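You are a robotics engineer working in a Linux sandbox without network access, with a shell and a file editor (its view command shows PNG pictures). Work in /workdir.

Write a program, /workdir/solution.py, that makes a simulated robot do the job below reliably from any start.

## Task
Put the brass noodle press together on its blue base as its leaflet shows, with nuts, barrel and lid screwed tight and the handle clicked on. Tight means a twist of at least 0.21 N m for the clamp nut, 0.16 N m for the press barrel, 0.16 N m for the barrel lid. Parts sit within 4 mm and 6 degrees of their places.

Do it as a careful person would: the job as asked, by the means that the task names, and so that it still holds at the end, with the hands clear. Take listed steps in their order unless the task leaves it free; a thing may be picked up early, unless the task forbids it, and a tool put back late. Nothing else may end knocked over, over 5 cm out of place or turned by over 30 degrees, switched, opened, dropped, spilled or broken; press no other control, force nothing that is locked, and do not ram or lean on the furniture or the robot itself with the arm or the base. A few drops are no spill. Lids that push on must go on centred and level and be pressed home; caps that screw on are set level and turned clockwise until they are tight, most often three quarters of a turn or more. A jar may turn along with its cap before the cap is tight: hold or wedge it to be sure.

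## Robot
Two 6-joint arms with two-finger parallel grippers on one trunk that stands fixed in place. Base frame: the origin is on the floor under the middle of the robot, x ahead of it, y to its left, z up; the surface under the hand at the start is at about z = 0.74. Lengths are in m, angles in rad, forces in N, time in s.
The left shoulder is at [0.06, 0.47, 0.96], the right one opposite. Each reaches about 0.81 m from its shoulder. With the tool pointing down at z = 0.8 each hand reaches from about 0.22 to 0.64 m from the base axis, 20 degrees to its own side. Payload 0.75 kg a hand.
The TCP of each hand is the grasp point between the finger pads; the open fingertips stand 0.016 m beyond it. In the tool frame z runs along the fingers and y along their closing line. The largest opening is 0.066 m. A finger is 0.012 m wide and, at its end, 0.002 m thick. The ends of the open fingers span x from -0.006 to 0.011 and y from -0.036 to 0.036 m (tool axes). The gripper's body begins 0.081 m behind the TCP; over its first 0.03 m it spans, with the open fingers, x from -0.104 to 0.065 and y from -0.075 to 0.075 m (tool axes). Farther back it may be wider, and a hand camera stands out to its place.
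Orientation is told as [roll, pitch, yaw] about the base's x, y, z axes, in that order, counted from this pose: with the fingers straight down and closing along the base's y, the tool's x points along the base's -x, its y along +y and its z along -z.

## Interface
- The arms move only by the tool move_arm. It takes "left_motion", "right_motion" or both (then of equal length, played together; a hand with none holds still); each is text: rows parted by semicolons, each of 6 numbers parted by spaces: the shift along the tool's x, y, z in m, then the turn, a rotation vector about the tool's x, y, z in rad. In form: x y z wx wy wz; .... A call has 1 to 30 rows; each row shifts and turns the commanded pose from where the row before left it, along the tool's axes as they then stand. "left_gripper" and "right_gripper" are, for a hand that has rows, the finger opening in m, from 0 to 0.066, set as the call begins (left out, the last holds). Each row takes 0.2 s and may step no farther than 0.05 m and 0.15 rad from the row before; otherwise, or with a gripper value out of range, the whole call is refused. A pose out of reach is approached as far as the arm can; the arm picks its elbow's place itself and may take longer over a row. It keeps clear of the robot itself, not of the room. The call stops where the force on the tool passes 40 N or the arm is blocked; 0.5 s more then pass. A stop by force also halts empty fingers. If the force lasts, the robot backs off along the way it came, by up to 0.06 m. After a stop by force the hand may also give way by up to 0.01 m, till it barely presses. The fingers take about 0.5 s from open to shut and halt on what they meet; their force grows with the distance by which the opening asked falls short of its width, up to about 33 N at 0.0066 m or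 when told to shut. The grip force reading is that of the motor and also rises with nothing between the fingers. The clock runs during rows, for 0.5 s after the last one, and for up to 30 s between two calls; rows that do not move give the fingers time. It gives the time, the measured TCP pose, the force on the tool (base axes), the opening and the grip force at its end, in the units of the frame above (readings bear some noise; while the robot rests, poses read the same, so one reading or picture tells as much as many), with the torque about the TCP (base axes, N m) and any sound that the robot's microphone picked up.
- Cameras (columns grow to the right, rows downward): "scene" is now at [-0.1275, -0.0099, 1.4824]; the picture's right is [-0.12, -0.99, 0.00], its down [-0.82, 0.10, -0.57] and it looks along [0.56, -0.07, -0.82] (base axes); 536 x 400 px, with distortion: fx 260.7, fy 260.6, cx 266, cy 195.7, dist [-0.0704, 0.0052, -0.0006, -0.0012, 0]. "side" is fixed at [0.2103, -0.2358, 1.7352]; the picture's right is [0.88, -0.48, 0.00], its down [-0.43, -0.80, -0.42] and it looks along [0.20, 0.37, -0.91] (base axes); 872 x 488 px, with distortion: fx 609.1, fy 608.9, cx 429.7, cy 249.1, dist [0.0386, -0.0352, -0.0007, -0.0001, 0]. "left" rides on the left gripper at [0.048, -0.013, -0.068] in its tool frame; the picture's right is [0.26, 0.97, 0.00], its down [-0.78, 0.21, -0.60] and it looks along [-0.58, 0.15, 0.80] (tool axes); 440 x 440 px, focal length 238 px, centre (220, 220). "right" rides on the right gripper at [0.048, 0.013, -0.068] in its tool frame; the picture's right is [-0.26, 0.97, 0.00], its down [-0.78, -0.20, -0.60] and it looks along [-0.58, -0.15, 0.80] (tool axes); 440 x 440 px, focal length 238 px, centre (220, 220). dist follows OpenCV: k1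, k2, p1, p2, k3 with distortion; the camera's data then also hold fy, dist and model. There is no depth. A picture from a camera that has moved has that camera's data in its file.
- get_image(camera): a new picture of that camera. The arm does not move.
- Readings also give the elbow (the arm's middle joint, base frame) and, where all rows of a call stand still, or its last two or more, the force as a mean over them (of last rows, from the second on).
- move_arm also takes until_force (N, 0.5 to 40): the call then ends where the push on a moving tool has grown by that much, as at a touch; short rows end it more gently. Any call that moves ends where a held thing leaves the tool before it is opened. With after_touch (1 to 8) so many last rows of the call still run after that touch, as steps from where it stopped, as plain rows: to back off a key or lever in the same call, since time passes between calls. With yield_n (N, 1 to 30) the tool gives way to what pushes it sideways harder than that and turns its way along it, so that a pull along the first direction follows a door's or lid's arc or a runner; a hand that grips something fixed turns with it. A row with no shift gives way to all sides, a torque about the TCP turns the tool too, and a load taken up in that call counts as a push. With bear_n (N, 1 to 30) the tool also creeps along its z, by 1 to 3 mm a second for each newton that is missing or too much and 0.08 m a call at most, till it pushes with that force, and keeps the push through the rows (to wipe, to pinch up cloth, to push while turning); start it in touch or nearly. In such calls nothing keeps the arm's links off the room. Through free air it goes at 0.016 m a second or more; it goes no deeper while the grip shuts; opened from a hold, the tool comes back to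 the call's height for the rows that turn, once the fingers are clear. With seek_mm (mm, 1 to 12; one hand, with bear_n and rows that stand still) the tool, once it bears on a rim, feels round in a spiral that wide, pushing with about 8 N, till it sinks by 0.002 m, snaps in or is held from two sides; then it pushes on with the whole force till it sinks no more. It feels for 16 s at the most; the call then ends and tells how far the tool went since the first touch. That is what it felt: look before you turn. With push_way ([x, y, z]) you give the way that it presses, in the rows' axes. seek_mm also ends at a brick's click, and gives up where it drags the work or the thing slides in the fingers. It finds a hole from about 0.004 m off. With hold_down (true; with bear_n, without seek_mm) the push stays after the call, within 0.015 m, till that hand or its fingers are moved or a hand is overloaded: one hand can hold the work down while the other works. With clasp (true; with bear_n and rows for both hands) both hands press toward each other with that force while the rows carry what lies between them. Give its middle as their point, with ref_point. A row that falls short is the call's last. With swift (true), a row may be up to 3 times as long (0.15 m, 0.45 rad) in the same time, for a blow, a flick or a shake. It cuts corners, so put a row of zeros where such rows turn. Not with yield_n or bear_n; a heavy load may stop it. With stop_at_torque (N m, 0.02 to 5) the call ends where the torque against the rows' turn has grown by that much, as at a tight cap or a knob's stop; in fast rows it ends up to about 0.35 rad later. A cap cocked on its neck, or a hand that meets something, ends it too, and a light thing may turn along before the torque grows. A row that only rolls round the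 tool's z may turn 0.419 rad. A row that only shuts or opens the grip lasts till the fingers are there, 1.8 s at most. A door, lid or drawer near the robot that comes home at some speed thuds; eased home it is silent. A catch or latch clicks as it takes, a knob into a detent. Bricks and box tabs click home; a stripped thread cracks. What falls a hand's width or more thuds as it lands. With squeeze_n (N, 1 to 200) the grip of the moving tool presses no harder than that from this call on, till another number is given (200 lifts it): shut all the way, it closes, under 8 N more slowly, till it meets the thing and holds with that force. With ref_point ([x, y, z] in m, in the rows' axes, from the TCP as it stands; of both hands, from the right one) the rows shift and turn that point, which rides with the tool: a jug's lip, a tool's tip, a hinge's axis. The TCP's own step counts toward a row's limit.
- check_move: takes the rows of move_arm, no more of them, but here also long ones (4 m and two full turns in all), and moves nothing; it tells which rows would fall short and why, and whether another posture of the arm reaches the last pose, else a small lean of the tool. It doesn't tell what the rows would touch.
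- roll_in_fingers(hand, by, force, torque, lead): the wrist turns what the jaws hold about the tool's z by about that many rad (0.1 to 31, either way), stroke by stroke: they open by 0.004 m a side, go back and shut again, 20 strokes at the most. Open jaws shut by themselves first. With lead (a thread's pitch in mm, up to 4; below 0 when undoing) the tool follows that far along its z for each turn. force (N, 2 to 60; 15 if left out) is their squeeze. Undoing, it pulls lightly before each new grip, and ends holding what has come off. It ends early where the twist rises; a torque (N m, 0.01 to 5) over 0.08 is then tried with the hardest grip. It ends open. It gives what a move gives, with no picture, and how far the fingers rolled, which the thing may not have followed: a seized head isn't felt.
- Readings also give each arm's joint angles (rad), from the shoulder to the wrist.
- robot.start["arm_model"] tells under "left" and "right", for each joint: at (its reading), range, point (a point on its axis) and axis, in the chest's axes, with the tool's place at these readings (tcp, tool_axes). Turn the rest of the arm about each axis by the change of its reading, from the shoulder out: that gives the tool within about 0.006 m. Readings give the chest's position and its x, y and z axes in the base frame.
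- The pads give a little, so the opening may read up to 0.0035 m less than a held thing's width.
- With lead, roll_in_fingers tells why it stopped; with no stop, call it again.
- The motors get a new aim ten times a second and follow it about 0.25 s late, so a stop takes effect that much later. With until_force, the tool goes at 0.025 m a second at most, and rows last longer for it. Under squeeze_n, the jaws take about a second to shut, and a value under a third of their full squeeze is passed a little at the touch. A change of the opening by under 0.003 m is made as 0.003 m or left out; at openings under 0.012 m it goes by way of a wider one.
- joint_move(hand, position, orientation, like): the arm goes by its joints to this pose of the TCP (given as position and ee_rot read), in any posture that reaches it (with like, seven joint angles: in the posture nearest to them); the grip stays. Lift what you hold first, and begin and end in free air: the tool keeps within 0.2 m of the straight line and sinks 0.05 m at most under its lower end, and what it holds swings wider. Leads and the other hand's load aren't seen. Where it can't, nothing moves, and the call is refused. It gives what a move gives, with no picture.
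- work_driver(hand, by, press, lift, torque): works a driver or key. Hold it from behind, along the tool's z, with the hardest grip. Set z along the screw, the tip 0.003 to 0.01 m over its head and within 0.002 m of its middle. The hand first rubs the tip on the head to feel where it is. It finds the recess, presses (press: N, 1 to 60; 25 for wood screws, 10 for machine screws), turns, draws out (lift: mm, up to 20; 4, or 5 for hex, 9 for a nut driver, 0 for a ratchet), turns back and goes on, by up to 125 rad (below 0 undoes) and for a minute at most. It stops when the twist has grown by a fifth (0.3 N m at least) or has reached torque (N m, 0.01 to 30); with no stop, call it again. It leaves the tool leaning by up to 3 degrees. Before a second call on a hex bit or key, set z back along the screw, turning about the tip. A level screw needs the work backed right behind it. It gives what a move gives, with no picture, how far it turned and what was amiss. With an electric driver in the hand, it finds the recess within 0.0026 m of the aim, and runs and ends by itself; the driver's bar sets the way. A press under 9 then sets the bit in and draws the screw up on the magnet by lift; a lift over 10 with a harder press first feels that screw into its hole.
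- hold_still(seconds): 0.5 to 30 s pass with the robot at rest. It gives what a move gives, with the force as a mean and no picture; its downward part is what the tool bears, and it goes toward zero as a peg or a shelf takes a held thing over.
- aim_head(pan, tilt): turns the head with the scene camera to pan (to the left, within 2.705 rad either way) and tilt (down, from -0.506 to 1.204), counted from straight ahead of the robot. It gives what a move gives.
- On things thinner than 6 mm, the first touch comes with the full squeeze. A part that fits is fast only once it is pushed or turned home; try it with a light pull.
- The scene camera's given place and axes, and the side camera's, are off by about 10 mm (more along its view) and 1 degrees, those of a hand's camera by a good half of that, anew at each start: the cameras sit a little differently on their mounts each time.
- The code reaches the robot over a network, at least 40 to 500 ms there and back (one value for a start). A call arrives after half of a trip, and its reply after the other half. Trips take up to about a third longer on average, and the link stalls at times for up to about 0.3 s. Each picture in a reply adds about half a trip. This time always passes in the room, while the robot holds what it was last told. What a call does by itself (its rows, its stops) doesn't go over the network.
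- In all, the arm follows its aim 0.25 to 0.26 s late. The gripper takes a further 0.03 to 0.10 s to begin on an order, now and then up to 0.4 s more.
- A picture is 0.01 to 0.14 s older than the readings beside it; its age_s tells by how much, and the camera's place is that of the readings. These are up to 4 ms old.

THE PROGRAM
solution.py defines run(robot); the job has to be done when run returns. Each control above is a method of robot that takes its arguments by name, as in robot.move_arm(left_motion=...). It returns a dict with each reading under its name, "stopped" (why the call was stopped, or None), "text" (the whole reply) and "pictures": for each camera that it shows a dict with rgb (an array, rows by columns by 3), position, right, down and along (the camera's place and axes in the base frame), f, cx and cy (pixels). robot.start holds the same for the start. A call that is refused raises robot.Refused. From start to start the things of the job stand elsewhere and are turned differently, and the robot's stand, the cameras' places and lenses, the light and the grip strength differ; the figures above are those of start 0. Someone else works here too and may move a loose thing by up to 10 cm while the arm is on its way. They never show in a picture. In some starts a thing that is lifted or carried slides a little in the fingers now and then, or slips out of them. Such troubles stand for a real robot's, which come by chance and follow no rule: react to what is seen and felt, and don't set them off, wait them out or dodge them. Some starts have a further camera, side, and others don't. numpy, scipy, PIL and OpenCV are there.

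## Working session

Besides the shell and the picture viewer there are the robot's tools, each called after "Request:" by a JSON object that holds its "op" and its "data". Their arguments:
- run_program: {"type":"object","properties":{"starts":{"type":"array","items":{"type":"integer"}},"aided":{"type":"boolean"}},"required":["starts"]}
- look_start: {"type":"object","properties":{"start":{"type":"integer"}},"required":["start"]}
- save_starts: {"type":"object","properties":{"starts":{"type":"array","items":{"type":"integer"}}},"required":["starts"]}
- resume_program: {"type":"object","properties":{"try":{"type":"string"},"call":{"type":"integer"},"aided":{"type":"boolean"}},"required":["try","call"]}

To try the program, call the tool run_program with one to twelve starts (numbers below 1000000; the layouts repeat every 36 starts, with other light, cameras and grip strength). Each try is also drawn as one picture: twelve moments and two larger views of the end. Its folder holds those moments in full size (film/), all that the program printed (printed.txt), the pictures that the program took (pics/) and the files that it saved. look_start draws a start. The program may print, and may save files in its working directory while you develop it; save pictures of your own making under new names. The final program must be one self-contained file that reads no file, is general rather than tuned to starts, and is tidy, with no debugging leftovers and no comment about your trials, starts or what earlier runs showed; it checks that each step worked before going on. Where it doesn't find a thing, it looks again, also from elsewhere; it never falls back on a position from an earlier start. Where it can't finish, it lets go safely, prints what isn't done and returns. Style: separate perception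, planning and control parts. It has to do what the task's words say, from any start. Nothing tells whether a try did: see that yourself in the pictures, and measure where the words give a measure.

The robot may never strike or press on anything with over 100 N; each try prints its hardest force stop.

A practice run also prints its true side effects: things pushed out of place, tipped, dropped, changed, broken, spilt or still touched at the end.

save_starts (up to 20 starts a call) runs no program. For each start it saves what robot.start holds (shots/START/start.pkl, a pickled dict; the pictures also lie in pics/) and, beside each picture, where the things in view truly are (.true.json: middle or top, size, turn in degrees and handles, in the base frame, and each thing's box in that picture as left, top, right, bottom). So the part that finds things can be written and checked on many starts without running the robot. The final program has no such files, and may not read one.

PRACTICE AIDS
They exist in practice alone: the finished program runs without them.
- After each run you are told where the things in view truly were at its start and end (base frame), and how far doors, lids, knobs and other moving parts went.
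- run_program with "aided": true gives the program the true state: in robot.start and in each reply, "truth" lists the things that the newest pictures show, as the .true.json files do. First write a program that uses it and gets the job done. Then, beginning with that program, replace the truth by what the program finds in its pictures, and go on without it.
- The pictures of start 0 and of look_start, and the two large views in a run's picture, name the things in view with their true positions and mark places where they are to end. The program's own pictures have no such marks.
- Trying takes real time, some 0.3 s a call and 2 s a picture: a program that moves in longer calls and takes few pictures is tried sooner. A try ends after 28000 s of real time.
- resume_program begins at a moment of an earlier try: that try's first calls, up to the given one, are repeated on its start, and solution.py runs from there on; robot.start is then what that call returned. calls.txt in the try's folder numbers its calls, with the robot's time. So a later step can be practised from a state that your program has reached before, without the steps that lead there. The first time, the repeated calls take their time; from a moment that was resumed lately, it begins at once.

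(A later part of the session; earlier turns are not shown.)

```bash
cd /workdir && cat src/a_geometry.py src/b_shapes.py
```

```text
import contextlib
import copy
import functools
import itertools

import cv2
import numpy as np

MM = 1e-3
DEG = np.pi / 180
TABLE = 0.74
UP = np.array([0.0, 0.0, 1.0])
HANDS = ("left", "right")


class Trouble(Exception):
    """A step did not work as planned."""


# ======================================================================================
# Geometry and kinematics
# ======================================================================================

def rot(vector):
    return cv2.Rodrigues(np.asarray(vector, float))[0]


def rotvec(R):
    return cv2.Rodrigues(np.ascontiguousarray(R))[0].ravel()


def rot_x(a):
    c, s = np.cos(a), np.sin(a)
    return np.array([[1.0, 0, 0], [0, c, -s], [0, s, c]])


def rot_y(a):
    c, s = np.cos(a), np.sin(a)
    return np.array([[c, 0, s], [0, 1.0, 0], [-s, 0, c]])


def rot_z(a):
    c, s = np.cos(a), np.sin(a)
    return np.array([[c, -s, 0], [s, c, 0], [0, 0, 1.0]])


def pose(R=None, p=(0, 0, 0)):
    T = np.eye(4)
    if R is not None:
        T[:3, :3] = R
    T[:3, 3] = p
    return T


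def inverse(T):
    return pose(T[:3, :3].T, -T[:3, :3].T @ T[:3, 3])


def apply(T, points):
    return np.asarray(points) @ T[:3, :3].T + T[:3, 3]


def shifted(T, by):
    return pose(T[:3, :3], T[:3, 3] + by)


def raised(T, by):
    return shifted(T, UP * by)


def withdrawal(tool):
    """The way up from a tool pose that is square to the fingers' closing line."""
    return unit(UP - tool[2, 1] * tool[:3, 1])


def withdrawn(tool, by):
    return shifted(tool, withdrawal(tool) * by)


def spun(T, angle):
    """A pose turned about its own z."""
    return T @ pose(rot_z(angle))


def levelled(T):
    return pose(turn_onto(T[:3, 2], UP) @ T[:3, :3], T[:3, 3])


def is_upright(T):
    return T[2, 2] > 0.7


def nudged(T, twist):
    """T turned about its own origin and shifted, both in its parent's axes."""
    return pose(rot(twist[:3]) @ T[:3, :3], T[:3, 3] + twist[3:])


def twist_between(A, B):
    return np.r_[rotvec(B[:3, :3] @ A[:3, :3].T), B[:3, 3] - A[:3, 3]]


def unit(v):
    return v / (np.linalg.norm(v, axis=-1, keepdims=True) + 1e-12)


def norm(v):
    return float(np.linalg.norm(v))


def angle_between(a, b):
    return float(np.arccos(np.clip(unit(a) @ unit(b), -1, 1)))


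def turn_onto(a, b):
    """The least rotation that takes direction a onto direction b."""
    return rot(unit(np.cross(a, b)) * angle_between(a, b))


def wrap(angle, period=2 * np.pi):
    return (angle + period / 2) % period - period / 2


def heading(v):
    return float(np.arctan2(v[1], v[0]))


def orthonormal(M):
    u, _, vt = np.linalg.svd(M)
    return u @ vt


TOOL_DOWN = np.diag([-1.0, 1.0, -1.0])
SHOULDER = {"left": np.array([0.06, 0.47, 0.96]), "right": np.array([0.06, -0.47, 0.96])}
MIRROR = {"left": -1.0, "right": 1.0}
UPPER_ARM, UPPER_ARM_BEND, FOREARM, HAND_LENGTH = np.hypot(0.3, 0.06), np.arctan2(0.06, 0.3), 0.3, 0.2
JOINT_LOW = np.array([-3.0, -1.7, 0.38, -2.6, 0.25, -2.98])
JOINT_HIGH = np.array([3.0, 1.19, 2.9, 2.6, 2.15, 2.98])
OPEN = 0.066
TIP = 0.016


def read_pose(reply, hand):
    roll, pitch, yaw = reply[hand + "_ee_rot"]
    return pose(rot_z(yaw) @ rot_y(pitch) @ rot_x(roll) @ TOOL_DOWN, reply[hand + "_position"])


def arm_links(hand, q):
    """Elbow, wrist and tool pose for six joint angles."""
    m = MIRROR[hand]
    R = rot_z(m * q[0])
    elbow = SHOULDER[hand] + (R @ rot_y(q[1] + UPPER_ARM_BEND))[:, 2] * UPPER_ARM
    R = R @ rot_y(q[1] + q[2])
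    wrist = elbow + R[:, 2] * FOREARM
    R = R @ rot_z(m * q[3]) @ rot_y(q[4]) @ rot_z(m * q[5])
    return elbow, wrist, pose(R, wrist + R[:, 2] * HAND_LENGTH)


def forward(hand, q):
    return arm_links(hand, q)[2]


def joints_for(hand, T):
    """Joint angles for a tool pose; beyond reach they are those of the stretched arm."""
    m = MIRROR[hand]
    w = T[:3, 3] - HAND_LENGTH * T[:3, 2] - SHOULDER[hand]
    d = norm(w)
    lean = np.arctan2(np.hypot(w[0], w[1]), w[2])
    upper = lean - np.arccos(np.clip((UPPER_ARM ** 2 + d * d - FOREARM ** 2) / (2 * UPPER_ARM * d), -1, 1))
    fore = lean + np.arccos(np.clip((FOREARM ** 2 + d * d - UPPER_ARM ** 2) / (2 * FOREARM * d), -1, 1))
    M = (rot_z(heading(w)) @ rot_y(fore)).T @ T[:3, :3]
    return np.array([m * heading(w), upper - UPPER_ARM_BEND, fore - upper + UPPER_ARM_BEND,
                     m * np.arctan2(M[1, 2], M[0, 2]), np.arccos(np.clip(M[2, 2], -1, 1)),
                     m * np.arctan2(M[2, 1], -M[2, 0])])


def within_limits(q, margin=0.0):
    return bool(np.all(q > JOINT_LOW + margin) and np.all(q < JOINT_HIGH - margin))


def gravity_levers(q):
    """Levers of the arm's weight about the shoulder and the elbow."""
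    hand = np.sin(q[1] + q[2] + q[4] * np.cos(q[3])) * HAND_LENGTH
    elbow = np.sin(q[1] + q[2]) * FOREARM + 0.5 * hand
    return np.sin(q[1] + UPPER_ARM_BEND) * UPPER_ARM + 0.6 * elbow, elbow


def straight_path(hand, start, goal, step=0.03, turn=0.1):
    """Joint angles along a straight tool path, with the last joint turning evenly."""
    A, B = forward(hand, start), forward(hand, goal)
    swing = angle_between(A[:3, 2], B[:3, 2]) + np.abs(goal - start) @ [0.7, 0, 0, 0.4, 0, 1]
    count = int(np.ceil(max(norm(B[:3, 3] - A[:3, 3]) / step, swing / turn, 1)))
    path = []
    for t in np.arange(1, count) / count:
        axis = A[:3, 2] * (1 - t) + B[:3, 2] * t
        q = joints_for(hand, pose(turn_onto(A[:3, 2], axis) @ A[:3, :3], A[:3, 3] * (1 - t) + B[:3, 3] * t))
        q[5] = start[5] * (1 - t) + goal[5] * t
        path.append(q)
    return path + [goal]


# ======================================================================================
# Perception: shapes of the things (sizes in mm, origin under the middle, z up)
# ======================================================================================

def slab_interval(origin, ray, low, high):
    ray = np.where(np.abs(ray) < 1e-9, 1e-9, ray)
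    a, b = (low - origin) / ray, (high - origin) / ray
    return np.minimum(a, b), np.maximum(a, b)


def cylinder_interval(origin, ray, radius):
    a = (ray[:, :2] ** 2).sum(1) + 1e-12
    b = (origin[:, :2] * ray[:, :2]).sum(1)
    disc = b * b - a * ((origin[:, :2] ** 2).sum(1) - radius ** 2)
    root = np.sqrt(np.maximum(disc, 0))
    return np.where(disc > 0, (-b - root) / a, 9.0), np.where(disc > 0, (-b + root) / a, -9.0)


class Solid:
    """A tube, or a box if `size` holds two half widths; it runs from z0 to z1 in `frame`."""

    def __init__(self, z0, z1, size, bore=0.0, x=0.0, frame=None, outline=1.0):
        self.z0, self.z1, self.bore = z0 * MM, z1 * MM, bore * MM
        self.size = np.asarray(size) * MM
        self.round = self.size.ndim == 0
        self.frame = pose(p=(x * MM, 0, 0)) if frame is None else frame
        self.back = inverse(self.frame)
        self.outline = outline if self.round else 0.0

    def moved(self, T):
        moved = copy.copy(self)
        moved.frame, moved.back = T @ self.frame, inverse(T @ self.frame)
        return moved

    def hides(self, points, eye, skin=0.25 * MM):
        origin = apply(self.back, points)
        ray = apply(self.back, eye) - origin
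        spans = [slab_interval(origin[:, 2], ray[:, 2], self.z0 + skin, self.z1 - skin)]
        if self.round:
            spans.append(cylinder_interval(origin, ray, self.size - skin))
        else:
            spans += [slab_interval(origin[:, i], ray[:, i], skin - self.size[i], self.size[i] - skin)
                      for i in (0, 1)]
        enter = np.maximum(np.max([s[0] for s in spans], 0), 0)
        leave = np.minimum(np.min([s[1] for s in spans], 0), 1)
        hit = enter < leave
        if self.bore:
            bore_in, bore_out = cylinder_interval(origin, ray, self.bore + skin)
            hit &= (bore_in > enter) | (bore_out < leave)
        return hit

    def distance(self, points):
        p = apply(self.back, points)
        along = np.maximum(self.z0 - p[:, 2], p[:, 2] - self.z1)
        if self.round:
            radial = np.hypot(p[:, 0], p[:, 1])
            gaps = [along, np.maximum(radial - self.size, (self.bore or -1) - radial)]
        else:
            gaps = [along, np.abs(p[:, 0]) - self.size[0], np.abs(p[:, 1]) - self.size[1]]
        return np.linalg.norm(np.maximum(gaps, 0), axis=0) + np.minimum(np.max(gaps, 0), 0)

    def silhouette(self, eye):
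        e = apply(self.back, eye)
        spread = np.arccos(min(1.0, self.size / max(np.hypot(e[0], e[1]), 1e-6)))
        sides = []
        for a in (heading(e) - spread, heading(e) + spread):
            x, y = self.size / MM * np.cos(a), self.size / MM * np.sin(a)
            sides.append(line((x, y, self.z0 / MM), (x, y, self.z1 / MM), self.outline))
        return moved_edges(self.frame, np.vstack(sides))


def line(a, b, weight=1.0, spacing=4.0):
    """Edge samples: rows of point, tangent as long as the sample, weight."""
    a, b = np.array(a, float), np.array(b, float)
    n = int(np.clip(norm(b - a) / spacing, 4, 28))
    t = (np.arange(n)[:, None] + 0.5) / n
    return np.c_[(a + (b - a) * t) * MM, np.tile((b - a) / n * MM, (n, 1)), np.full(n, weight)]


def circle(z, radius, weight=1.0, x=0.0):
    n = int(np.clip(2.5 * radius, 16, 56))
    a = (np.arange(n) + 0.5) * 2 * np.pi / n
    points = np.c_[x + radius * np.cos(a), radius * np.sin(a), np.full(n, z)]
    return np.c_[points * MM, np.c_[-np.sin(a), np.cos(a), 0 * a] * 2 * np.pi * radius / n * MM, np.full(n, weight)]


def rectangle(z, half_x, half_y, weight=1.0):
    corners = [(half_x, half_y, z), (-half_x, half_y, z), (-half_x, -half_y, z), (half_x, -half_y, z)]
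    return np.vstack([line(corners[i - 1], corners[i], weight) for i in range(4)])


def moved_edges(T, edges):
    return np.c_[apply(T, edges[:, :3]), edges[:, 3:6] @ T[:3, :3].T, edges[:, 6]]


class Shape:
    """Solids, edges and a patch of known tint. `period` is the turn after which it looks the same (0: any)."""

    def __init__(self, solids, edges, tint, patches, radius, height, period=0.0, bulk=None):
        self.solids, self.bulk, self.fixed_edges = solids, bulk or solids, np.vstack(edges)
        self.tint, self.patch = tint, np.vstack(patches)[:, :3]
        self.radius, self.height, self.period = radius * MM, height * MM, period

    def joined(self, others):
        """This shape with others on it, each given with its pose."""
        whole = copy.copy(self)
        whole.solids = self.solids + [s.moved(T) for shape, T in others for s in shape.solids]
        whole.fixed_edges = np.vstack([self.fixed_edges] + [moved_edges(T, shape.fixed_edges) for shape, T in others])
        return whole

    def filling(self):
        """Points within the solids."""
        steps = np.arange(-0.1, 0.14, 0.012)
        grid = np.stack(np.meshgrid(steps, steps, steps), -1).reshape(-1, 3) + (0.004, 0.004, 0.0055)
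        return grid[self.distance(grid) < -0.5 * MM]

    def middle(self, T):
        return apply(T, (0, 0, self.height / 2))

    def outline(self, T):
        return apply(T, self.fixed_edges[:, :3])

    def edges(self, eye):
        return np.vstack([self.fixed_edges] + [s.silhouette(eye) for s in self.solids if s.outline])

    def hides(self, points, eye):
        return np.any([s.hides(points, eye) for s in self.solids], 0)

    def distance(self, points):
        return np.min([s.distance(points) for s in self.bulk], 0)


POST_X = 78.0
HANDLE_BAR = pose(rot_y(np.pi / 2), (0, 0, 20 * MM))
LEAFLET_FACE = pose(rot_x(61 * DEG), (0, -21 * MM, 133.5 * MM))
SHAPES = {
    "base": Shape(
        [Solid(5.5, 15, (99.5, 61.5)), Solid(15, 19.5, 56.7, 53, outline=0)]
        + [Solid(15, 84.7, 8.2, x=x) for x in (-POST_X, POST_X)]
        + [Solid(84.7, 108, 3.9, x=x, outline=0.6) for x in (-POST_X, POST_X)],
        [rectangle(15, 99.5, 61.5), rectangle(6, 99.7, 61.7, 0.5), circle(18, 52.9, 0.6), circle(15, 56.7, 0.4)]
        + [circle(z, r, w, x) for x in (-POST_X, POST_X)
           for z, r, w in ((84.7, 8.3, 1), (15, 8.2, 0.4), (109.2, 3.0, 0.7))],
        "cool", [rectangle(15, 91, 53)], 118, 109, np.pi),
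    "dish": Shape(
        [Solid(0, 30, 51.5, 49.5, outline=0.4), Solid(0, 2.5, 51.5, outline=0)],
        [circle(29.5, 52.0), circle(1, 51.2, 0.4)],
        "grey", [circle(3, 25), circle(16, 49)], 52, 30),
    "bridge": Shape(
        [Solid(0, 9, (95, 29), 15), Solid(9, 16.7, 25.3, 21.2, outline=0)],
        [rectangle(9, 95, 29), rectangle(0, 95, 29, 0.4), circle(9, 4.45, 1, -POST_X), circle(9, 4.45, 1, POST_X),
         circle(9, 14.9), circle(15.3, 21.2, 0.6), circle(16.7, 25.3, 0.6), circle(9, 25.3, 0.4)],
        "grey", [rectangle(9, 66, 22)], 99, 17, np.pi),
    "nut": Shape(
        [Solid(0, 15, 14.7, outline=0.5)],
        [circle(15, 14.75), circle(15, 3.8), circle(0, 14.75, 0.4)],
        "grey", [circle(15, 9.5)], 15, 15),
    "die": Shape(
        [Solid(0, 14.8, 20.4, outline=0.6)],
        [circle(16, 18.9, 0.7), circle(14.8, 20.4), circle(1, 20.3, 0.5)],
        "brass", [circle(16, 8), circle(16, 15)], 20.5, 16),
    "barrel": Shape(
        [Solid(0, 18.6, 29.7, 26, outline=0.7), Solid(10, 18.6, 29.7, 18.2, outline=0), Solid(18.6, 94.5, 22.2, 18.2)],
        [circle(0, 29.7, 0.6), circle(18.6, 29.8), circle(18.6, 22.2, 0.6), circle(94.5, 22.2), circle(94, 18.2)],
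        "brass", [circle(18.7, 26), circle(40, 22.3), circle(70, 22.3)], 30, 95),
    "plunger": Shape(
        [Solid(0, 13.5, 17.2, outline=0.6), Solid(13.5, 125.5, 5.4)],
        [circle(13.5, 17.0), circle(1, 17.2, 0.5), circle(126, 4.5, 0.7)],
        "brass", [circle(13.5, 11.5), circle(7, 17.3)], 17.5, 126),
    "lid": Shape(
        [Solid(0, 19, 27.8, 6, outline=0.5)],
        [circle(19, 27.9), circle(19, 6.0), circle(0, 27.9, 0.5)],
        "brass", [circle(19, 13), circle(19, 23)], 28, 19),
    "handle": Shape(
        [Solid(0, 25.2, 14, outline=0.6), Solid(-55, 55, 7.5, frame=HANDLE_BAR)],
        [circle(28, 11.0), circle(25.2, 14.0, 0.7), circle(0, 13.9, 0.4)]
        + [moved_edges(HANDLE_BAR, circle(z, 7.0, 0.6)) for z in (-55, 55)],
        "brass", [circle(28, 6)], 55, 28, np.pi),
    "leaflet": Shape(
        [Solid(-70, 0, (210, 150), frame=LEAFLET_FACE)],
        [moved_edges(LEAFLET_FACE, rectangle(0, 210, 150))],
        "grey", [moved_edges(LEAFLET_FACE, line((-190, -138, 0), (190, -138, 0)))], 270, 265, 2 * np.pi),
    "stand": Shape(
        [Solid(122, 130.5, 97, 76, outline=0)], [circle(130.5, 97), circle(130.5, 76)],
        "grey", [circle(130.5, 87)], 97, 143, bulk=[Solid(0, 143, 97)]),
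    "spreader": Shape(
        [Solid(0, 12, 28, outline=0), Solid(12, 29, 6)], [circle(12, 28), circle(29, 6, 0.6)],
        "grey", [circle(12, 14)], 29, 29),
    "cap": Shape([Solid(0, 16, 14.5, outline=0.5)], [circle(16.5, 13.3), circle(0, 14.7, 0.4)], "brass", [circle(16, 7)], 15, 16),
    "knob": Shape([Solid(0, 18, 13.3, outline=0.5)], [circle(18.5, 13), circle(0, 13.3, 0.4)], "red", [circle(18, 7)], 14, 18),
}


PINCH = np.array([0.0035, 0.0, 0.0125])


def finger_edges(opening):
    """The outline of both fingers as the hand's camera sees it, in tool axes."""
    y, edges = opening / 2 / MM, []
    for s in (-1, 1):
        edges += [line((-17.3, s * (y + 4.5), -30), (-0.9, s * y, 15), spacing=3),
                  line((0.1, s * y, 16), (7.7, s * y, 16), spacing=3),
                  line((8.9, s * (y + 3.4), 15), (15.9, s * (y + 17.6), -19), spacing=3)]
    return np.vstack(edges)


def finger_points(opening, side):
    """Points on one finger, in tool axes."""
    z = np.array([16, 11, 5, -2, -10, -19, -29, -40, -51, -62, -73])
    low, high, inner, outer = (np.interp(-z, (-16, 19, 57), v)
                               for v in ((-1, -14, -28), (9, 16, 23), (0, 3.5, 7), (3, 17.5, 29)))
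    return np.vstack([np.c_[x, side * (y + opening / 2 / MM), z]
                      for x in (low, (low + high) / 2, high) for y in (inner, outer)]) * MM


def box_points(*spans, spacing=17):
    axes = [np.linspace(low, high, int((high - low) / spacing) + 2) for low, high in spans]
    points = np.stack(np.meshgrid(*axes), -1).reshape(-1, 3)
    return points[np.any((points == points.min(0)) | (points == points.max(0)), 1)] * MM


GRIPPER_BODY = np.vstack([box_points((-30, 18), (-76, 76), (-103, -78)),
                          box_points((-40, 24), (-24, 24), (-210, -100), spacing=25),
                          box_points((32, 65), (-22, 22), (-93, -75)),
                          box_points((-115, -60), (-22, 22), (-142, -98), spacing=23)])


def gripper_points(opening):
    """Points on the gripper in tool axes, and the room that each needs."""
    fingers = np.vstack([finger_points(opening, side) for side in (-1, 1)])
    room = np.r_[np.interp(fingers[:, 2], (-0.06, TIP), (4 * MM, 0.5 * MM)), np.full(len(GRIPPER_BODY), 7 * MM)]
    return np.vstack([fingers, GRIPPER_BODY]), room
```

```bash
cd /workdir && cat src/c_vision.py
```

```text
# ======================================================================================
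# Perception: pictures, and an estimate of where hands and things truly are
# ======================================================================================

EDGE_LEVEL = 0.035
OPPONENT_COLOURS = np.array([[0.33, 0.34, 0.33], [0.8, -0.8, 0], [0.4, 0.4, -0.8]], np.float32)


def sample(image, uv, method=cv2.INTER_LINEAR):
    """Image values at pixel positions of any array shape."""
    flat = np.asarray(uv, np.float32).reshape(-1, 2)
    grid = np.zeros((-(-max(len(flat), 1) // 1024) * 1024, 2), np.float32)
    grid[:len(flat)] = flat
    values = cv2.remap(image, grid.reshape(-1, 1024, 2), None, method)
    return values.reshape(len(grid), -1)[:len(flat)].reshape(uv.shape[:-1] + image.shape[2:])


def edge_tensor(rgb):
    """Per pixel, the products xx, 2xy, yy of colour gradients relative to the brightness."""
    smooth = cv2.GaussianBlur(rgb.astype(np.float32), (0, 0), 0.7)
    level = cv2.GaussianBlur(smooth.mean(2), (0, 0), 3)[..., None] + 25
    colours = smooth @ OPPONENT_COLOURS.T
    gx, gy = cv2.Scharr(colours, -1, 1, 0) / 32 / level, cv2.Scharr(colours, -1, 0, 1) / 32 / level
    return np.dstack([(gx * gx).sum(2), 2 * (gx * gy).sum(2), (gy * gy).sum(2)])


def across(tensor, normal):
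    """Squared edge strength across the given normals."""
    nx, ny = normal[..., 0], normal[..., 1]
    return np.maximum(tensor[..., 0] * nx * nx + tensor[..., 1] * nx * ny + tensor[..., 2] * ny * ny, 0)


class View:
    """One picture with its camera."""

    def __init__(self, picture):
        self.rgb = np.asarray(picture["rgb"])
        self.camera = pose(orthonormal(np.c_[picture["right"], picture["down"], picture["along"]]), picture["position"])
        self.focal = picture["f"]
        self.centre = np.array([picture["cx"], picture["cy"]]) - 0.5
        self.distortion = picture.get("dist")
        self.tensor = edge_tensor(self.rgb)
        self.soft_tensor = cv2.GaussianBlur(self.tensor, (0, 0), 0.9)
        self.usable = np.zeros(self.rgb.shape[:2], np.uint8)
        self.usable[3:-3, 3:-3] = 1
        self.hand = self.joints = None

    def pixels(self, local):
        ray = local[..., :2] / np.maximum(local[..., 2:], 1e-3)
        if self.distortion is not None:
            r2 = np.minimum((ray * ray).sum(-1, keepdims=True), 3.0)
            ray = ray * (1 + self.distortion[0] * r2 + self.distortion[1] * r2 * r2)
        return np.clip(ray * self.focal + self.centre, -9999, 9999)

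    def project(self, points):
        return self.pixels(apply(inverse(self.camera), points))

    def sees(self, uv):
        return sample(self.usable, uv, cv2.INTER_NEAREST) > 0

    def trace(self, points, tangents):
        """Pixels, normals and lengths of edge samples given in the camera's axes."""
        uv = self.pixels(points)
        along = (self.pixels(points + tangents * 0.05) - uv) * 20
        return uv, unit(along[..., ::-1] * (-1, 1)), np.linalg.norm(along, axis=-1)

    def mask(self, points):
        """Leaves out the part of the picture that a convex body covers."""
        local = apply(inverse(self.camera), points)
        local = local[local[:, 2] > 3 * MM]
        if len(local) > 2:
            hull = cv2.convexHull(np.round(self.pixels(local)).astype(np.int32))
            cv2.fillConvexPoly(self.usable, hull, 0)
            cv2.polylines(self.usable, [hull], True, 0, 7)

    def match(self, uv, normals, spread):
        """For each edge sample, the offset to the likeliest edge in the picture and its weight."""
        offsets = np.linspace(-1, 1, 21 if spread < 1.6 else 41) * max(2.5, 2.5 * spread)
        tensor = sample(self.tensor, uv[:, None] + normals[:, None] * offsets[:, None], cv2.INTER_CUBIC)
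        power = across(tensor, normals[:, None])
        level = np.sqrt(power)
        left, middle, right = level[:, :-2], level[:, 1:-1], level[:, 2:]
        odds = ((middle >= left) & (middle > right)) * middle ** 2 / (middle ** 2 + EDGE_LEVEL ** 2)
        odds = odds * np.exp(-0.5 * (offsets[1:-1] / spread) ** 2)
        best = (np.arange(len(uv)), odds.argmax(1))
        fine = (left - right)[best] / (2 * (left - 2 * middle + right)[best] - 1e-9)
        offset = offsets[1:-1][best[1]] + np.clip(fine, -0.5, 0.5) * (offsets[1] - offsets[0])
        return offset, odds[best] ** 2 / (odds.sum(1) + 0.1)

    def support(self, edges, shifts):
        """How well the picture bears out edges at each of many shifts: the sum and its greatest possible value."""
        back = inverse(self.camera)
        local = moved_edges(back, edges)
        _, normals, lengths = self.trace(local[:, :3], local[:, 3:6])
        uv = self.pixels(local[None, :, :3] + (shifts @ back[:3, :3].T)[:, None])
        tensor = sample(self.soft_tensor, uv)
        power = across(tensor, normals)
        power = np.maximum(power - 1.5 * (tensor[..., 0] + tensor[..., 2] - power), 0)
        weights = self.sees(uv) * (np.minimum(lengths, 6) * edges[:, 6])
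        return (weights * power / (power + EDGE_LEVEL ** 2)).sum(1), weights.sum(1)


def finger_cutout(views):
    """A picture that is light wherever any view shows something lighter or more colourful than the fingers."""
    light = np.max([2.0 * view.rgb.max(2) - view.rgb.min(2) for view in views], 0).astype(np.float32)
    light = cv2.GaussianBlur(light, (0, 0), 0.8) / np.median(light[:len(light) // 4])
    return np.dstack([np.interp(light, (0.45, 0.75), (40, 220)).astype(np.float32)] * 3)


class Thing:
    """A thing's pose, kept relative to the table, a hand or another thing."""

    def __init__(self, name, block):
        self.name, self.kind, self.block = name, name.split()[0], block
        self.shape = SHAPES[self.kind]
        self.parent, self.local = None, None
        self.match = self.seen = 0.0
        self.missed = False

    @property
    def known(self):
        return self.local is not None and (self.parent is None or self.parent.known)

    @property
    def held(self):
        return isinstance(self.parent, HandModel)

    def pose(self, change=None):
        local = self.local if change is None else nudged(self.local, change[self.block])
        return local if self.parent is None else self.parent.pose(change) @ local

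    def unknowns(self):
        own = list(range(self.block.start, self.block.stop))
        return own + (self.parent.unknowns() if self.parent else [])

    @property
    def place(self):
        return self.pose()[:3, 3]


class HandModel:
    """How a hand and its camera truly lie, given what the motors read.

    Its values: joint offsets (6), give of shoulder and elbow under the arm's weight (2), pose of the
    arm's foot (6), what these leave unexplained near the present posture (6), the camera's mount (6).
    """
    known = True
    LOCAL = slice(14, 20)
    LOCAL_SPREAD = np.r_[[0.25 * DEG] * 3, [1.2 * MM] * 3]
    SPREAD = np.r_[np.array([0.5, 0.8, 0.8, 1.5, 1.8, 3.5]) * DEG, 0.012, 0.02, 0.4 * DEG, 0.4 * DEG, 1e-5,
                   6 * MM, 4 * MM, 5 * MM, LOCAL_SPREAD, [0.5 * DEG] * 3, [7 * MM] * 3]

    def __init__(self, hand, start, block):
        self.name, self.block = hand, block
        self.values = np.zeros(len(self.SPREAD))
        self.joints = self.seen_at = joints_for(hand, read_pose(start, hand))
        self.opening = start[hand + "_width"]
        self.given_mount = inverse(read_pose(start, hand)) @ View(start["pictures"][hand]).camera

    def _values(self, change):
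        return self.values if change is None else self.values + change[self.block]

    def true_pose(self, joints, change=None):
        v = self._values(change)
        q = joints + v[:6]
        q[1:3] += v[6:8] * gravity_levers(joints)
        foot = SHOULDER[self.name]
        T = pose(rot(v[8:11]), foot + v[11:14]) @ shifted(forward(self.name, q), -foot)
        return nudged(T, v[self.LOCAL])

    def joints_to_reach(self, T, rounds=3):
        aim = T
        for _ in range(rounds):
            aim = nudged(aim, twist_between(self.true_pose(joints_for(self.name, aim)), T))
        return joints_for(self.name, aim)

    def pose(self, change=None):
        return self.true_pose(self.joints, change)

    def mount(self, change=None):
        return nudged(self.given_mount, self._values(change)[20:])

    def camera(self, change=None):
        return self.pose(change) @ self.mount(change)

    def unknowns(self):
        return list(range(self.block.start, self.block.stop))


def on_table_spread(shift, turn=0.0, rise=0.0):
    return np.maximum([0, 0, turn, shift, shift, rise], 1e-4)


class World:
    """One Kalman filter over both hand models and the poses of all things, fed by edges in pictures."""

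    def __init__(self, start, names):
        size = len(HandModel.SPREAD)
        self.hands = {h: HandModel(h, start, slice(i * size, (i + 1) * size)) for i, h in enumerate(HANDS)}
        self.things = {n: Thing(n, slice(2 * size + 6 * i, 2 * size + 6 * i + 6))
                       for i, n in enumerate(names)}
        self.cov = np.diag(np.r_[HandModel.SPREAD, HandModel.SPREAD, np.zeros(6 * len(names))] ** 2)
        self.table = None

    def __getitem__(self, name):
        return self.things[name]

    def known(self):
        return [t for t in self.things.values() if t.known]

    def put(self, thing, T, spread, parent=None):
        """Starts a thing's estimate anew at world pose T; `spread` is in its parent's axes."""
        thing.parent, thing.missed = parent, False
        thing.local = T.copy() if parent is None else inverse(parent.pose()) @ T
        self.cov[thing.block, :] = self.cov[:, thing.block] = 0
        self.loosen(thing, spread)

    def loosen(self, thing, spread):
        self.cov[thing.block, thing.block] += np.diag(np.asarray(spread) ** 2)

    def jacobian(self, function, unknowns):
        base, J = function(None), np.zeros((6, len(self.cov)))
        for i in set(unknowns):
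            change = np.zeros(len(self.cov))
            change[i] = 1e-4
            J[:, i] = twist_between(base, function(change)) / 1e-4
        return J

    def _age(self, hand):
        """What was learnt near the last posture fades as the arm moves on."""
        keep = np.exp(-0.01 - (norm((hand.joints - hand.seen_at) * (1, 1, 1, 1, 1, 0.4)) / 0.8))
        local = slice(hand.block.start + hand.LOCAL.start, hand.block.start + hand.LOCAL.stop)
        hand.values[hand.LOCAL] *= keep
        self.cov[local, :] *= keep
        self.cov[:, local] *= keep
        self.cov[local, local] += np.diag((1 - keep ** 2) * hand.LOCAL_SPREAD ** 2)
        hand.seen_at = hand.joints

    def _solve(self, info, pull, change):
        gain = np.linalg.solve(np.eye(len(info)) + self.cov @ info, self.cov)
        return gain @ (pull + info @ change), (gain + gain.T) / 2

    def _accept(self, change, cov):
        for hand in self.hands.values():
            hand.values = hand.values + change[hand.block]
        for thing in self.known():
            thing.local = nudged(thing.local, change[thing.block])
        self.cov = cov

    def view_from(self, hand, picture):
        self._age(hand)
        view = View(picture)
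        view.camera, view.hand, view.joints = hand.camera(), hand, hand.joints
        for side in (-1, 1):
            view.mask(apply(hand.pose(), finger_points(hand.opening, side)))
        return view

    def shift_hand(self, view, by):
        """Takes it that the hand of a view lies elsewhere, by about so much."""
        shift = np.array(view.hand.unknowns()[view.hand.LOCAL][3:])
        view.hand.values[shift - view.hand.block.start] += by
        self.cov[shift, shift] += (norm(by) / 2) ** 2
        view.camera = view.hand.camera()

    def refit(self, views, things):
        """Fits things and cameras to earlier pictures once more."""
        for view in views:
            now, view.hand.joints = view.hand.joints, view.joints
            self._age(view.hand)
            self.update(view, things)
            view.hand.joints = now

    def hidden(self, view, points, skip=None, change=None):
        """Which points lie behind known things."""
        hidden = np.zeros(len(points), bool)
        for other in self.known():
            if other is not skip and len(points):
                back = inverse(other.pose(change))
                eye, there = apply(back, view.camera[:3, 3]), apply(back, points)
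                off_ray = np.linalg.norm(np.cross(unit(there - eye), eye), axis=1)
                if off_ray.min() < np.hypot(other.shape.radius, other.shape.height):
                    hidden |= other.shape.hides(there, eye)
        return hidden

    def visible_edges(self, view, shape, T, skip=None, change=None):
        """The edges of a shape at pose T that neither it nor other known things hide, in world axes."""
        eye = apply(inverse(T), view.camera[:3, 3])
        edges = shape.edges(eye)
        edges = moved_edges(T, edges[~shape.hides(edges[:, :3], eye)])
        return edges[~self.hidden(view, edges[:, :3], skip, change)]

    @staticmethod
    def _edge_equations(view, edges, origin, spread):
        """Normal equations for the twist of edges about `origin`, their match and their length in view."""
        back = inverse(view.camera)
        local = moved_edges(back, edges)
        uv, normals, lengths = view.trace(local[:, :3], local[:, 3:6])
        keep = view.sees(uv) & (local[:, 2] > 0.02)
        if keep.sum() < 6:
            return np.zeros((6, 6)), np.zeros(6), 0.0, 0.0
        local, edges, uv, normals = local[keep], edges[keep], uv[keep], normals[keep]
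        offset, match = view.match(uv, normals, spread)
        slope = np.c_[normals, -(normals * local[:, :2]).sum(1) / local[:, 2]] * view.focal / local[:, 2:3]
        slope = slope @ back[:3, :3]
        J = np.c_[np.cross(edges[:, :3] - origin, slope), slope]
        share = np.minimum(lengths[keep], 6) * edges[:, 6]
        weights = match * share / 4 / spread ** 2
        return J.T @ (J * weights[:, None]), J.T @ (weights * offset), match @ share / share.sum(), share.sum()

    def _fit(self, view, things, change, spreads):
        hand = view.hand
        camera_twist = self.jacobian(hand.camera, hand.unknowns())
        twists = {}
        for thing in things:
            lever = np.eye(6)
            lever[3:, :3] = np.cross(thing.place - hand.camera()[:3, 3], np.eye(3))
            twists[thing] = self.jacobian(thing.pose, thing.unknowns()) - lever @ camera_twist
        for spread in spreads:
            view.camera = hand.camera(change)
            info, pull = np.zeros_like(self.cov), np.zeros(len(self.cov))
            for thing in things:
                T = thing.pose(change)
                edges = self.visible_edges(view, thing.shape, T, thing, change)
                H, b, thing.match, thing.seen = self._edge_equations(view, edges, T[:3, 3], spread)
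                info += twists[thing].T @ H @ twists[thing]
                pull += twists[thing].T @ b
            change, cov = self._solve(info, pull, change)
        return change, cov

    def update(self, view, things, guesses=(), spread=3.0, least=0.3):
        """Fits things to a picture, starting from `guesses` (thing, pose); returns those that matched."""
        start = np.zeros(len(self.cov))
        for thing, T in guesses:
            parent = np.eye(4) if thing.parent is None else thing.parent.pose(start)
            start[thing.block] = twist_between(thing.local, inverse(parent) @ T)
        spreads = np.r_[np.geomspace(spread, 1.0, 3 + int(2 * spread)), 1.0]
        things = list(things)
        while things:
            change, cov = self._fit(view, things, start, spreads)
            good = [t for t in things if t.match > least and t.seen > 25]
            if all(t in good or t.seen == 0 for t in things):
                self._accept(change, cov)
                things = good
                break
            things = good
        view.camera = view.hand.camera()
        return things

    def calibrate_mount(self, hand, pictures):
        """Finds where the camera sits on its hand from the outline of the open fingers; returns the match."""
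        edges, views = finger_edges(hand.opening), [View(picture) for picture in pictures]
        cutout = View(pictures[0] | {"rgb": finger_cutout(views)})
        local = moved_edges(inverse(hand.mount()), edges)
        uv, normals, _ = cutout.trace(local[:, :3], local[:, 3:6])
        middles = np.repeat([half.mean(0) for half in np.split(uv, 2)], len(uv) // 2, 0)
        normals *= np.sign(((uv - middles) * normals).sum(1))[:, None]
        steps = np.arange(-20, 21) * MM
        shifts = np.stack(np.meshgrid(steps, steps, 1.5 * steps[::2]), -1).reshape(-1, 3)
        uv = cutout.pixels(local[None, :, :3] - shifts[:, None])
        outside, inside = (sample(cutout.rgb[..., 0], np.clip(uv + side * normals, 0, len(cutout.rgb) - 1))
                           for side in (4, -4))
        change = np.zeros(len(self.cov))
        change[hand.block][23:] = hand.mount()[:3, :3] @ shifts[(outside - inside).sum(1).argmax()]
        twist = -self.jacobian(hand.mount, hand.unknowns())
        for spread in (4, 3, 2, 1.5, 1, 1, 1):
            equations = []
            for view in views if spread == 1 else [cutout]:
                view.camera = hand.mount(change)
                equations.append(self._edge_equations(view, edges, view.camera[:3, 3], spread))
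            H, b, match, _ = (np.mean(terms, 0) for terms in zip(*equations))
            change, cov = self._solve(4 * twist.T @ H @ twist, 4 * twist.T @ b, change)
        self._accept(change, cov)
        return match

    def search(self, views, shape, T, reach, turn=0.0, skip=None, frame=None):
        """The score and pose that fit best near T, shifted in the xy plane of `frame` and turned about its z."""
        frame = pose(p=shape.middle(T)) if frame is None else frame
        step = max(1.6 * min(norm(v.camera[:3, 3] - frame[:3, 3]) / v.focal for v in views), reach / 32)
        steps = np.arange(-int(reach / step) - 1, int(reach / step) + 2) * step
        shifts = np.stack(np.meshgrid(steps, steps, [0.0]), -1).reshape(-1, 3) @ frame[:3, :3].T
        count = min(int(turn * max(shape.radius, shape.height / 2) / step / 1.3), 12)
        best = (-1.0, T)
        for angle in np.linspace(-turn, turn, 2 * count + 1) if count else [0.0]:
            turned = spun(frame, angle) @ inverse(frame) @ T
            found, possible = 0.0, 0.0
            for view in views:
                edges = self.visible_edges(view, shape, turned, skip)
                if len(edges):
                    stride = 1 + len(edges) // 150
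                    a, b = view.support(edges[::stride], shifts)
                    found, possible = found + a * stride, possible + b * stride
            score = found / (possible + np.max(possible) * 0.1 + 20)
            if np.max(score) > best[0]:
                best = (float(np.max(score)), shifted(turned, shifts[np.argmax(score)]))
        return best
```

```bash
cd /workdir && cat src/c_w_find.py
```

```text
# ======================================================================================
# Perception: finding things whose place is not known
# ======================================================================================

PARTS = ("base", "dish", "bridge", "nut 1", "nut 2", "die", "barrel", "plunger", "lid", "handle")
LOOK_ALIKES = ("spreader", "cap", "knob")
BYSTANDERS = ("leaflet", "stand") + LOOK_ALIKES
IN_HAND_SPREAD = np.r_[1.5 * DEG, 2.5 * DEG, 1.5 * DEG, 1.2 * MM, 0.5 * MM, 1.2 * MM]
SEATED_SPREAD = np.r_[[1.5 * DEG] * 3, [1.2 * MM] * 3]
LYING = {"barrel": pose(rot_y(96 * DEG), (0, 0, 31.6 * MM)), "plunger": pose(rot_y(96 * DEG), (0, 0, 18.5 * MM))}


def has_tint(rgb, tint):
    """Which colours are of a tint; glare passes for brass too."""
    red, green, blue = np.moveaxis(np.log(rgb.astype(float) + 6), -1, 0)
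    warm, yellow, glare = red - green, green - blue, rgb[..., 1] > 243
    return {"grey": (np.abs(warm) < 0.12) & (np.abs(yellow) < 0.15),
            "brass": (yellow > 0.11) & (yellow > 1.85 * warm) | glare,
            "wood": (warm > 0.08) & (yellow > warm * 0.8) & (yellow < 0.45),
            "blue": (warm < -0.06) & (yellow < -0.05),
            "cool": (warm < 0.05) & (yellow < 0.03),
            "red": (warm > 0.3) & (yellow < 0.2)}[tint]


def blue_plate(view):
    """The pose of the patch of blue on the table that is as large as the press's base, or None."""
    step = 3 * MM
    grid = np.stack(np.meshgrid(np.arange(0.15, 0.85, step), np.arange(-0.55, 0.55, step), [TABLE + 0.015]), -1)[:, :, 0]
    uv = view.project(grid)
    blue = (has_tint(sample(view.rgb, uv), "blue") & view.sees(uv)).astype(np.uint8)
    blue = cv2.morphologyEx(cv2.morphologyEx(blue, cv2.MORPH_CLOSE, np.ones((5, 5))), cv2.MORPH_OPEN, np.ones((3, 3)))
    count, labels, stats, _ = cv2.connectedComponentsWithStats(blue)
    misfit = np.abs(np.log(stats[1:, cv2.CC_STAT_AREA] * step ** 2 / (0.2 * 0.123)))
    if count < 2 or misfit.min() > 0.6:
        return None
    (x, y), (a, b), angle = cv2.minAreaRect((grid[labels == 1 + misfit.argmin()][:, :2] / MM).astype(np.float32))
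    return pose(rot_z((angle + (90 if a < b else 0)) * DEG), (x * MM, y * MM, TABLE))


class Sweep:
    """The level edges that several views show, laid onto a grid over the table."""
    STEP = 2 * MM

    def __init__(self, views, low, high):
        self.views, self.levels = views, {}
        axes = [np.arange(a, b, self.STEP) for a, b in zip(low, high)]
        self.grid = np.stack(np.meshgrid(*axes, [TABLE], indexing="ij"), -1)[:, :, 0].astype(np.float32)

    def level(self, height):
        """Per cell at this height, edge strength as a complex number whose angle is twice the edge's."""
        if height not in self.levels:
            total, weights = np.zeros(self.grid.shape[:2], np.complex64), np.full(self.grid.shape[:2], 0.5)
            for view in self.views:
                uv = view.project(self.grid + UP * height)
                near = view.sees(uv) & (np.linalg.norm(self.grid - view.camera[:3, 3], axis=-1) < 0.55)
                (ux, vx), (uy, vy) = (np.gradient(uv, axis=i)[near].T for i in (0, 1))
                a, b, c = sample(view.soft_tensor, uv[near]).T
                xx, yy = a * ux * ux + b * ux * vx + c * vx * vx, a * uy * uy + b * uy * vy + c * vy * vy
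                xy = 2 * a * ux * uy + b * (ux * vy + uy * vx) + 2 * c * vx * vy
                weight = np.minimum(np.abs(ux * vy - uy * vx), 5)
                total[near] += weight * (yy - xx - 1j * xy) / (xx + yy + 1e-12) * (a + c) / (a + c + EDGE_LEVEL ** 2)
                weights[near] += weight
            self.levels[height] = total / weights
        return self.levels[height]

    def scores(self, shape, T):
        """For each cell, how well the level edges of a shape at T, shifted there, are borne out."""
        eye = apply(inverse(T), shape.middle(T) + 0.5 * UP)
        edges = shape.edges(eye)
        edges = moved_edges(T, edges[~shape.hides(edges[:, :3], eye)])
        edges = edges[np.abs(unit(edges[:, 3:6])[:, 2]) < 0.4]
        edges = edges[::1 + len(edges) // 70]
        tangents = edges[:, 3] + 1j * edges[:, 4]
        shares = edges[:, 6] * np.abs(tangents)
        factors = np.complex64(shares / shares.sum() * np.exp(-2j * np.angle(tangents)))
        score = np.zeros(self.grid.shape[:2], np.complex64)
        for factor, point in zip(factors, edges[:, :3]):
            cell = np.round(point[:2] / self.STEP).astype(int)
            here, there = (tuple(slice(max(0, d), max(0, n + min(0, d))) for d, n in zip(sign * cell, score.shape))
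                           for sign in (-1, 1))
            score[here] += factor * self.level(round(point[2] / (3 * MM)) * 3 * MM)[there]
        return score.real

    def candidates(self, shape, rest, yaws, count):
        """The likeliest poses of a shape that rests on the table as given, turned by any of `yaws`."""
        poses = [pose(rot_z(yaw)) @ rest for yaw in yaws]
        best, which = np.full(self.grid.shape[:2], -1.0), np.zeros(self.grid.shape[:2], int)
        for i, T in enumerate(poses):
            score = self.scores(shape, T)
            which[score > best] = i
            best = np.maximum(best, score)
        peaks = np.argwhere((best == cv2.dilate(best, np.ones((13, 13)))) & (best > 0.12))
        peaks = peaks[np.argsort(-best[tuple(peaks.T)])[:count]]
        return [shifted(poses[which[i, j]], self.grid[i, j]) for i, j in peaks]


def resting_ways(kind):
    """The ways in which a thing may rest on the table: its pose there and the turns to try."""
    shape = SHAPES[kind]
    if kind == "leaflet":
        return [(np.eye(4), np.arange(-120, -59, 1.5) * DEG)]
    ways = [(np.eye(4), np.arange(0, shape.period, 5 * MM / shape.radius) if shape.period else [0.0])]
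    if kind in LYING:
        ways.append((LYING[kind], np.arange(0, 360, 5) * DEG))
    return ways


class Finder:
    """Finds things in views, and follows the parts from picture to picture."""

    def __init__(self, world):
        self.world = world

    def parts(self):
        return [t for t in self.world.known() if t.name in PARTS]

    def colours(self, view, shape, T, skip):
        """The colours at the visible points of a shape's patch."""
        points = apply(T, shape.patch[~shape.hides(shape.patch, apply(inverse(T), view.camera[:3, 3]))])
        uv = view.project(points[~self.world.hidden(view, points, skip)])
        return sample(view.rgb, uv[view.sees(uv)])

    def tint_share(self, views, shape, T, skip):
        counts = [(has_tint(c, shape.tint).sum(), len(c)) for c in (self.colours(v, shape, T, skip) for v in views)]
        right, seen = np.array([1 / norm(v.camera[:3, 3] - T[:3, 3]) ** 2 for v in views]) @ counts
        return right / (seen + 1e-6)

    def is_free(self, shape, T):
        """Whether a shape at T keeps out of all known things."""
        def pierces(a, A, b, B):
            points = apply(inverse(B) @ A, np.vstack([a.fixed_edges[:, :3], a.patch, a.filling]))
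            return np.min([s.distance(points) for s in b.solids]) < -0.9 * MM
        return not any(pierces(shape, T, t.shape, t.pose()) or pierces(t.shape, t.pose(), shape, T)
                       for t in self.world.known())

    @staticmethod
    def best_views(views, shape, T, count=6):
        def worth(view):
            local = shape.outline(inverse(view.camera) @ T)
            return (view.sees(view.pixels(local)) / (local * local).sum(1)).mean()
        return [v for v in sorted(views, key=worth, reverse=True)[:count] if worth(v) > 0]

    def rate(self, views, shape, T, reach, skip=None):
        """Refines a likely pose; returns its score, from edges and tint, and the better pose."""
        views = self.best_views(views, shape, T)
        if not views:
            return 0.0, T
        turn = min(reach, 0.012) / max(shape.radius, shape.height) if shape.period or not is_upright(T) else 0.0
        score, T = self.world.search(views, shape, T, reach, turn, skip)
        return score * min(1.0, self.tint_share(views, shape, T, skip) / 0.7), T

    def offers(self, sweep, kind, shape, level=0.0):
        """Likely poses of a thing that stands `level` over the table, with their scores."""
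        for rest, yaws in resting_ways(kind):
            for T in sweep.candidates(shape, raised(rest, level), yaws, 5 if len(yaws) > 1 else 12):
                if kind == "base" or self.is_free(shape, T):
                    yield self.rate(sweep.views, shape, T, 0.03 if kind == "leaflet" else 5 * MM)

    def find(self, things, views, low, high, least, level=0.0):
        """Gives places to the unknown things that the views show in a box, standing `level` over the table."""
        things = [t for t in things if not t.known]
        sweep = Sweep(views, low, high)
        offers = [(score, T, kind) for kind in sorted({t.kind for t in things})
                  for score, T in self.offers(sweep, kind, SHAPES[kind], level)]
        for score, T, kind in sorted(offers, key=lambda offer: 0.12 * (offer[2] in BYSTANDERS) - offer[0]):
            thing = next((t for t in things if t.kind == kind and not t.known), None)
            if thing and score > least and self.is_free(thing.shape, T):
                self.world.put(thing, T, on_table_spread(2.5 * MM, 2 * DEG, 2 * MM if level else 0))

    def find_on_table(self, things, views, low, high):
        """Takes the plain things first, and the faint ones once these have set the cameras right."""
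        alike = [t for t in map(self.world.things.get, LOOK_ALIKES)
                 if not t.known or np.all((t.place[:2] > low) & (t.place[:2] < high))]
        for least in (0.6, 0.45):
            for thing in alike:
                thing.local = None
            self.find(things + alike, views, low, high, least)
            self.world.refit(views, [t for t in self.parts() if not t.missed])

    def find_press(self, views):
        """Finds the base anew, with what is built on it, near where it was."""
        base = self.world["base"]
        last, on_it = base.pose(), [t for t in self.parts() if t.parent is base]
        base.local = None
        sweep = Sweep(views, last[:2, 3] - 0.24, last[:2, 3] + 0.24)
        press = base.shape.joined([(t.shape, t.local) for t in on_it])
        score, T = max([self.rate(views, press, last, 0.012), *self.offers(sweep, "base", press)], key=lambda offer: offer[0])
        base.local = last
        if score > 0.4:
            self.world.put(base, spun(T, np.pi * (T[:3, 0] @ last[:3, 0] < 0)), on_table_spread(2.5 * MM, 2 * DEG))
            self.world.refit(views, [t for t in self.parts() if not t.missed])

    def outline_table(self, views, low, high):
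        """Notes how far the table reaches: over the wood that the views agree on, and under all things."""
        grid = Sweep(views, low, high).grid[::3, ::3]
        votes = np.zeros((2,) + grid.shape[:2])
        for view in views:
            uv = view.project(grid)
            seen = view.sees(uv) & (np.linalg.norm(grid - view.camera[:3, 3], axis=-1) < 0.55)
            votes += seen & has_tint(sample(view.rgb, uv), "wood"), seen
        wood = cv2.morphologyEx(np.uint8(votes[0] >= np.maximum(2, 0.8 * votes[1])), cv2.MORPH_OPEN, np.ones((5, 5)))
        feet = np.vstack([t.shape.outline(t.pose()) for t in self.parts()])
        self.world.table = cv2.convexHull(np.float32(np.vstack([grid[wood > 0], feet])[:, :2]))

    def align(self, view, thing, reach, turn):
        """Fits a camera whose pose may be far off to one thing; tells whether that worked."""
        _, T = self.world.search([view], thing.shape, thing.pose(), reach, turn, thing)
        return bool(self.world.update(view, [thing], [(thing, T)], 4 + 40 * reach, least=0.45))

    def _guess_in_hand(self, view, thing):
        """Where a held thing lies if it has slid or swung between the pads, else None."""
        frame = view.hand.pose() @ pose(rot_x(np.pi / 2), PINCH)
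        near, _ = self.world.search([view], thing.shape, thing.pose(), 1.5 * MM, 2 * DEG, thing, frame)
        far, T = self.world.search([view], thing.shape, thing.pose(), 0.013 + 0.12 * thing.shape.height, 20 * DEG, thing, frame)
        return T if far > max(1.35 * near, 0.4) else None

    def _catch_camera(self, view, things):
        """Shifts a hand's estimate if its picture shows all that stands still displaced alike."""
        edges = np.vstack([np.zeros((0, 7))] + [self.world.visible_edges(view, t.shape, t.pose(), t) for t in things])
        edges = edges[view.sees(view.project(edges[:, :3]))]
        if len(edges) < 30:
            return
        step = 2 * np.percentile(np.linalg.norm(edges[:, :3] - view.camera[:3, 3], axis=1), 25) / view.focal
        edges = edges[::1 + len(edges) // 200]

        def best(count):
            steps = np.arange(-count, count + 1) * step
            shifts = np.stack(np.meshgrid(steps, steps, steps[count % 3::3]), -1).reshape(-1, 3) @ view.camera[:3, :3].T
            found, possible = view.support(edges, shifts)
            score = found / (0.5 * (possible + possible.max()) + 20)
            return score.max(), shifts[score.argmax()]

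        near, _ = best(1)
        if near < 0.45:
            far, shift = best(min(int(0.009 / step) + 1, 16))
            if far > max(0.45, 1.3 * near):
                self.world.shift_hand(view, -shift)

    def follow(self, view):
        """Updates the parts from a picture, and marks those that aren't where they were."""
        world, parts, base = self.world, self.parts(), self.world["base"]
        world.loosen(base, on_table_spread(0.15 * MM, 0.05 * DEG))
        for thing in parts:
            if thing.parent is view.hand:
                world.loosen(thing, IN_HAND_SPREAD / 2)
                T = self._guess_in_hand(view, thing)
                if T is not None:
                    world.put(thing, T, IN_HAND_SPREAD * 1.5, view.hand)
        gone = [t for t in parts if t.missed or self.is_absent(view, t)]
        self._catch_camera(view, [t for t in parts if t not in gone and not t.held])
        matched = world.update(view, [t for t in parts if t not in gone])

        def unseen(things, length):
            near = [t for t in things if norm(t.place - view.camera[:3, 3]) < 0.3]
            return sum(t.seen for t in near) > length and not any(t in matched for t in things)

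        base.missed |= base in gone or unseen([base] + [t for t in parts if t.parent is base], 500)
        for thing in parts:
            if thing.parent is None and thing is not base and (thing in gone or unseen([thing], 150)):
                thing.missed = not self.confirm(view, thing, thing.pose(), on_table_spread(2 * MM, 2 * DEG))

    def is_absent(self, view, thing):
        """Whether the bare table shows where a thing is thought to be."""
        colours = self.colours(view, thing.shape, thing.pose(), thing)
        return (len(colours) > 12 and norm(thing.place - view.camera[:3, 3]) < 0.35
                and has_tint(colours, thing.shape.tint).mean() < 0.15 and has_tint(colours, "wood").mean() > 0.5)

    def confirm(self, view, thing, T, spread, parent=None, reach=0.012):
        """Looks for a thing close to T; if it is there, its estimate starts anew from the picture."""
        turn = reach / max(thing.shape.radius, thing.shape.height) if thing.shape.period or not is_upright(T) else 0.0
        score, T = self.world.search([view], thing.shape, T, reach, turn, thing)
        tints = has_tint(self.colours(view, thing.shape, T, thing), thing.shape.tint)
        if score < 0.4 or len(tints) > 8 and tints.mean() < 0.4:
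            return False
        self.world.put(thing, T, spread, parent)
        self.world.update(view, [t for t in self.parts() if not t.missed], spread=2.0)
        return thing.match > 0.3

    def find_seated(self, views, part, upright, leaning):
        """Looks for a part on the press, near the best of some poses; leaning ones must fit clearly better."""
        views = self.best_views(views, part.shape, upright[0])

        def best(poses):
            offers = [self.world.search(views, part.shape, T, 4 * MM, 0, part) for T in poses]
            return max(offers, key=lambda offer: offer[0])

        if not views:
            return False
        score, T = best(upright)
        if score < 0.55:
            score, T = max((1.2 * score, T), best(leaning), key=lambda offer: offer[0])
        return any(self.confirm(view, part, T, SEATED_SPREAD, self.world["base"], 4 * MM) for view in views)
```

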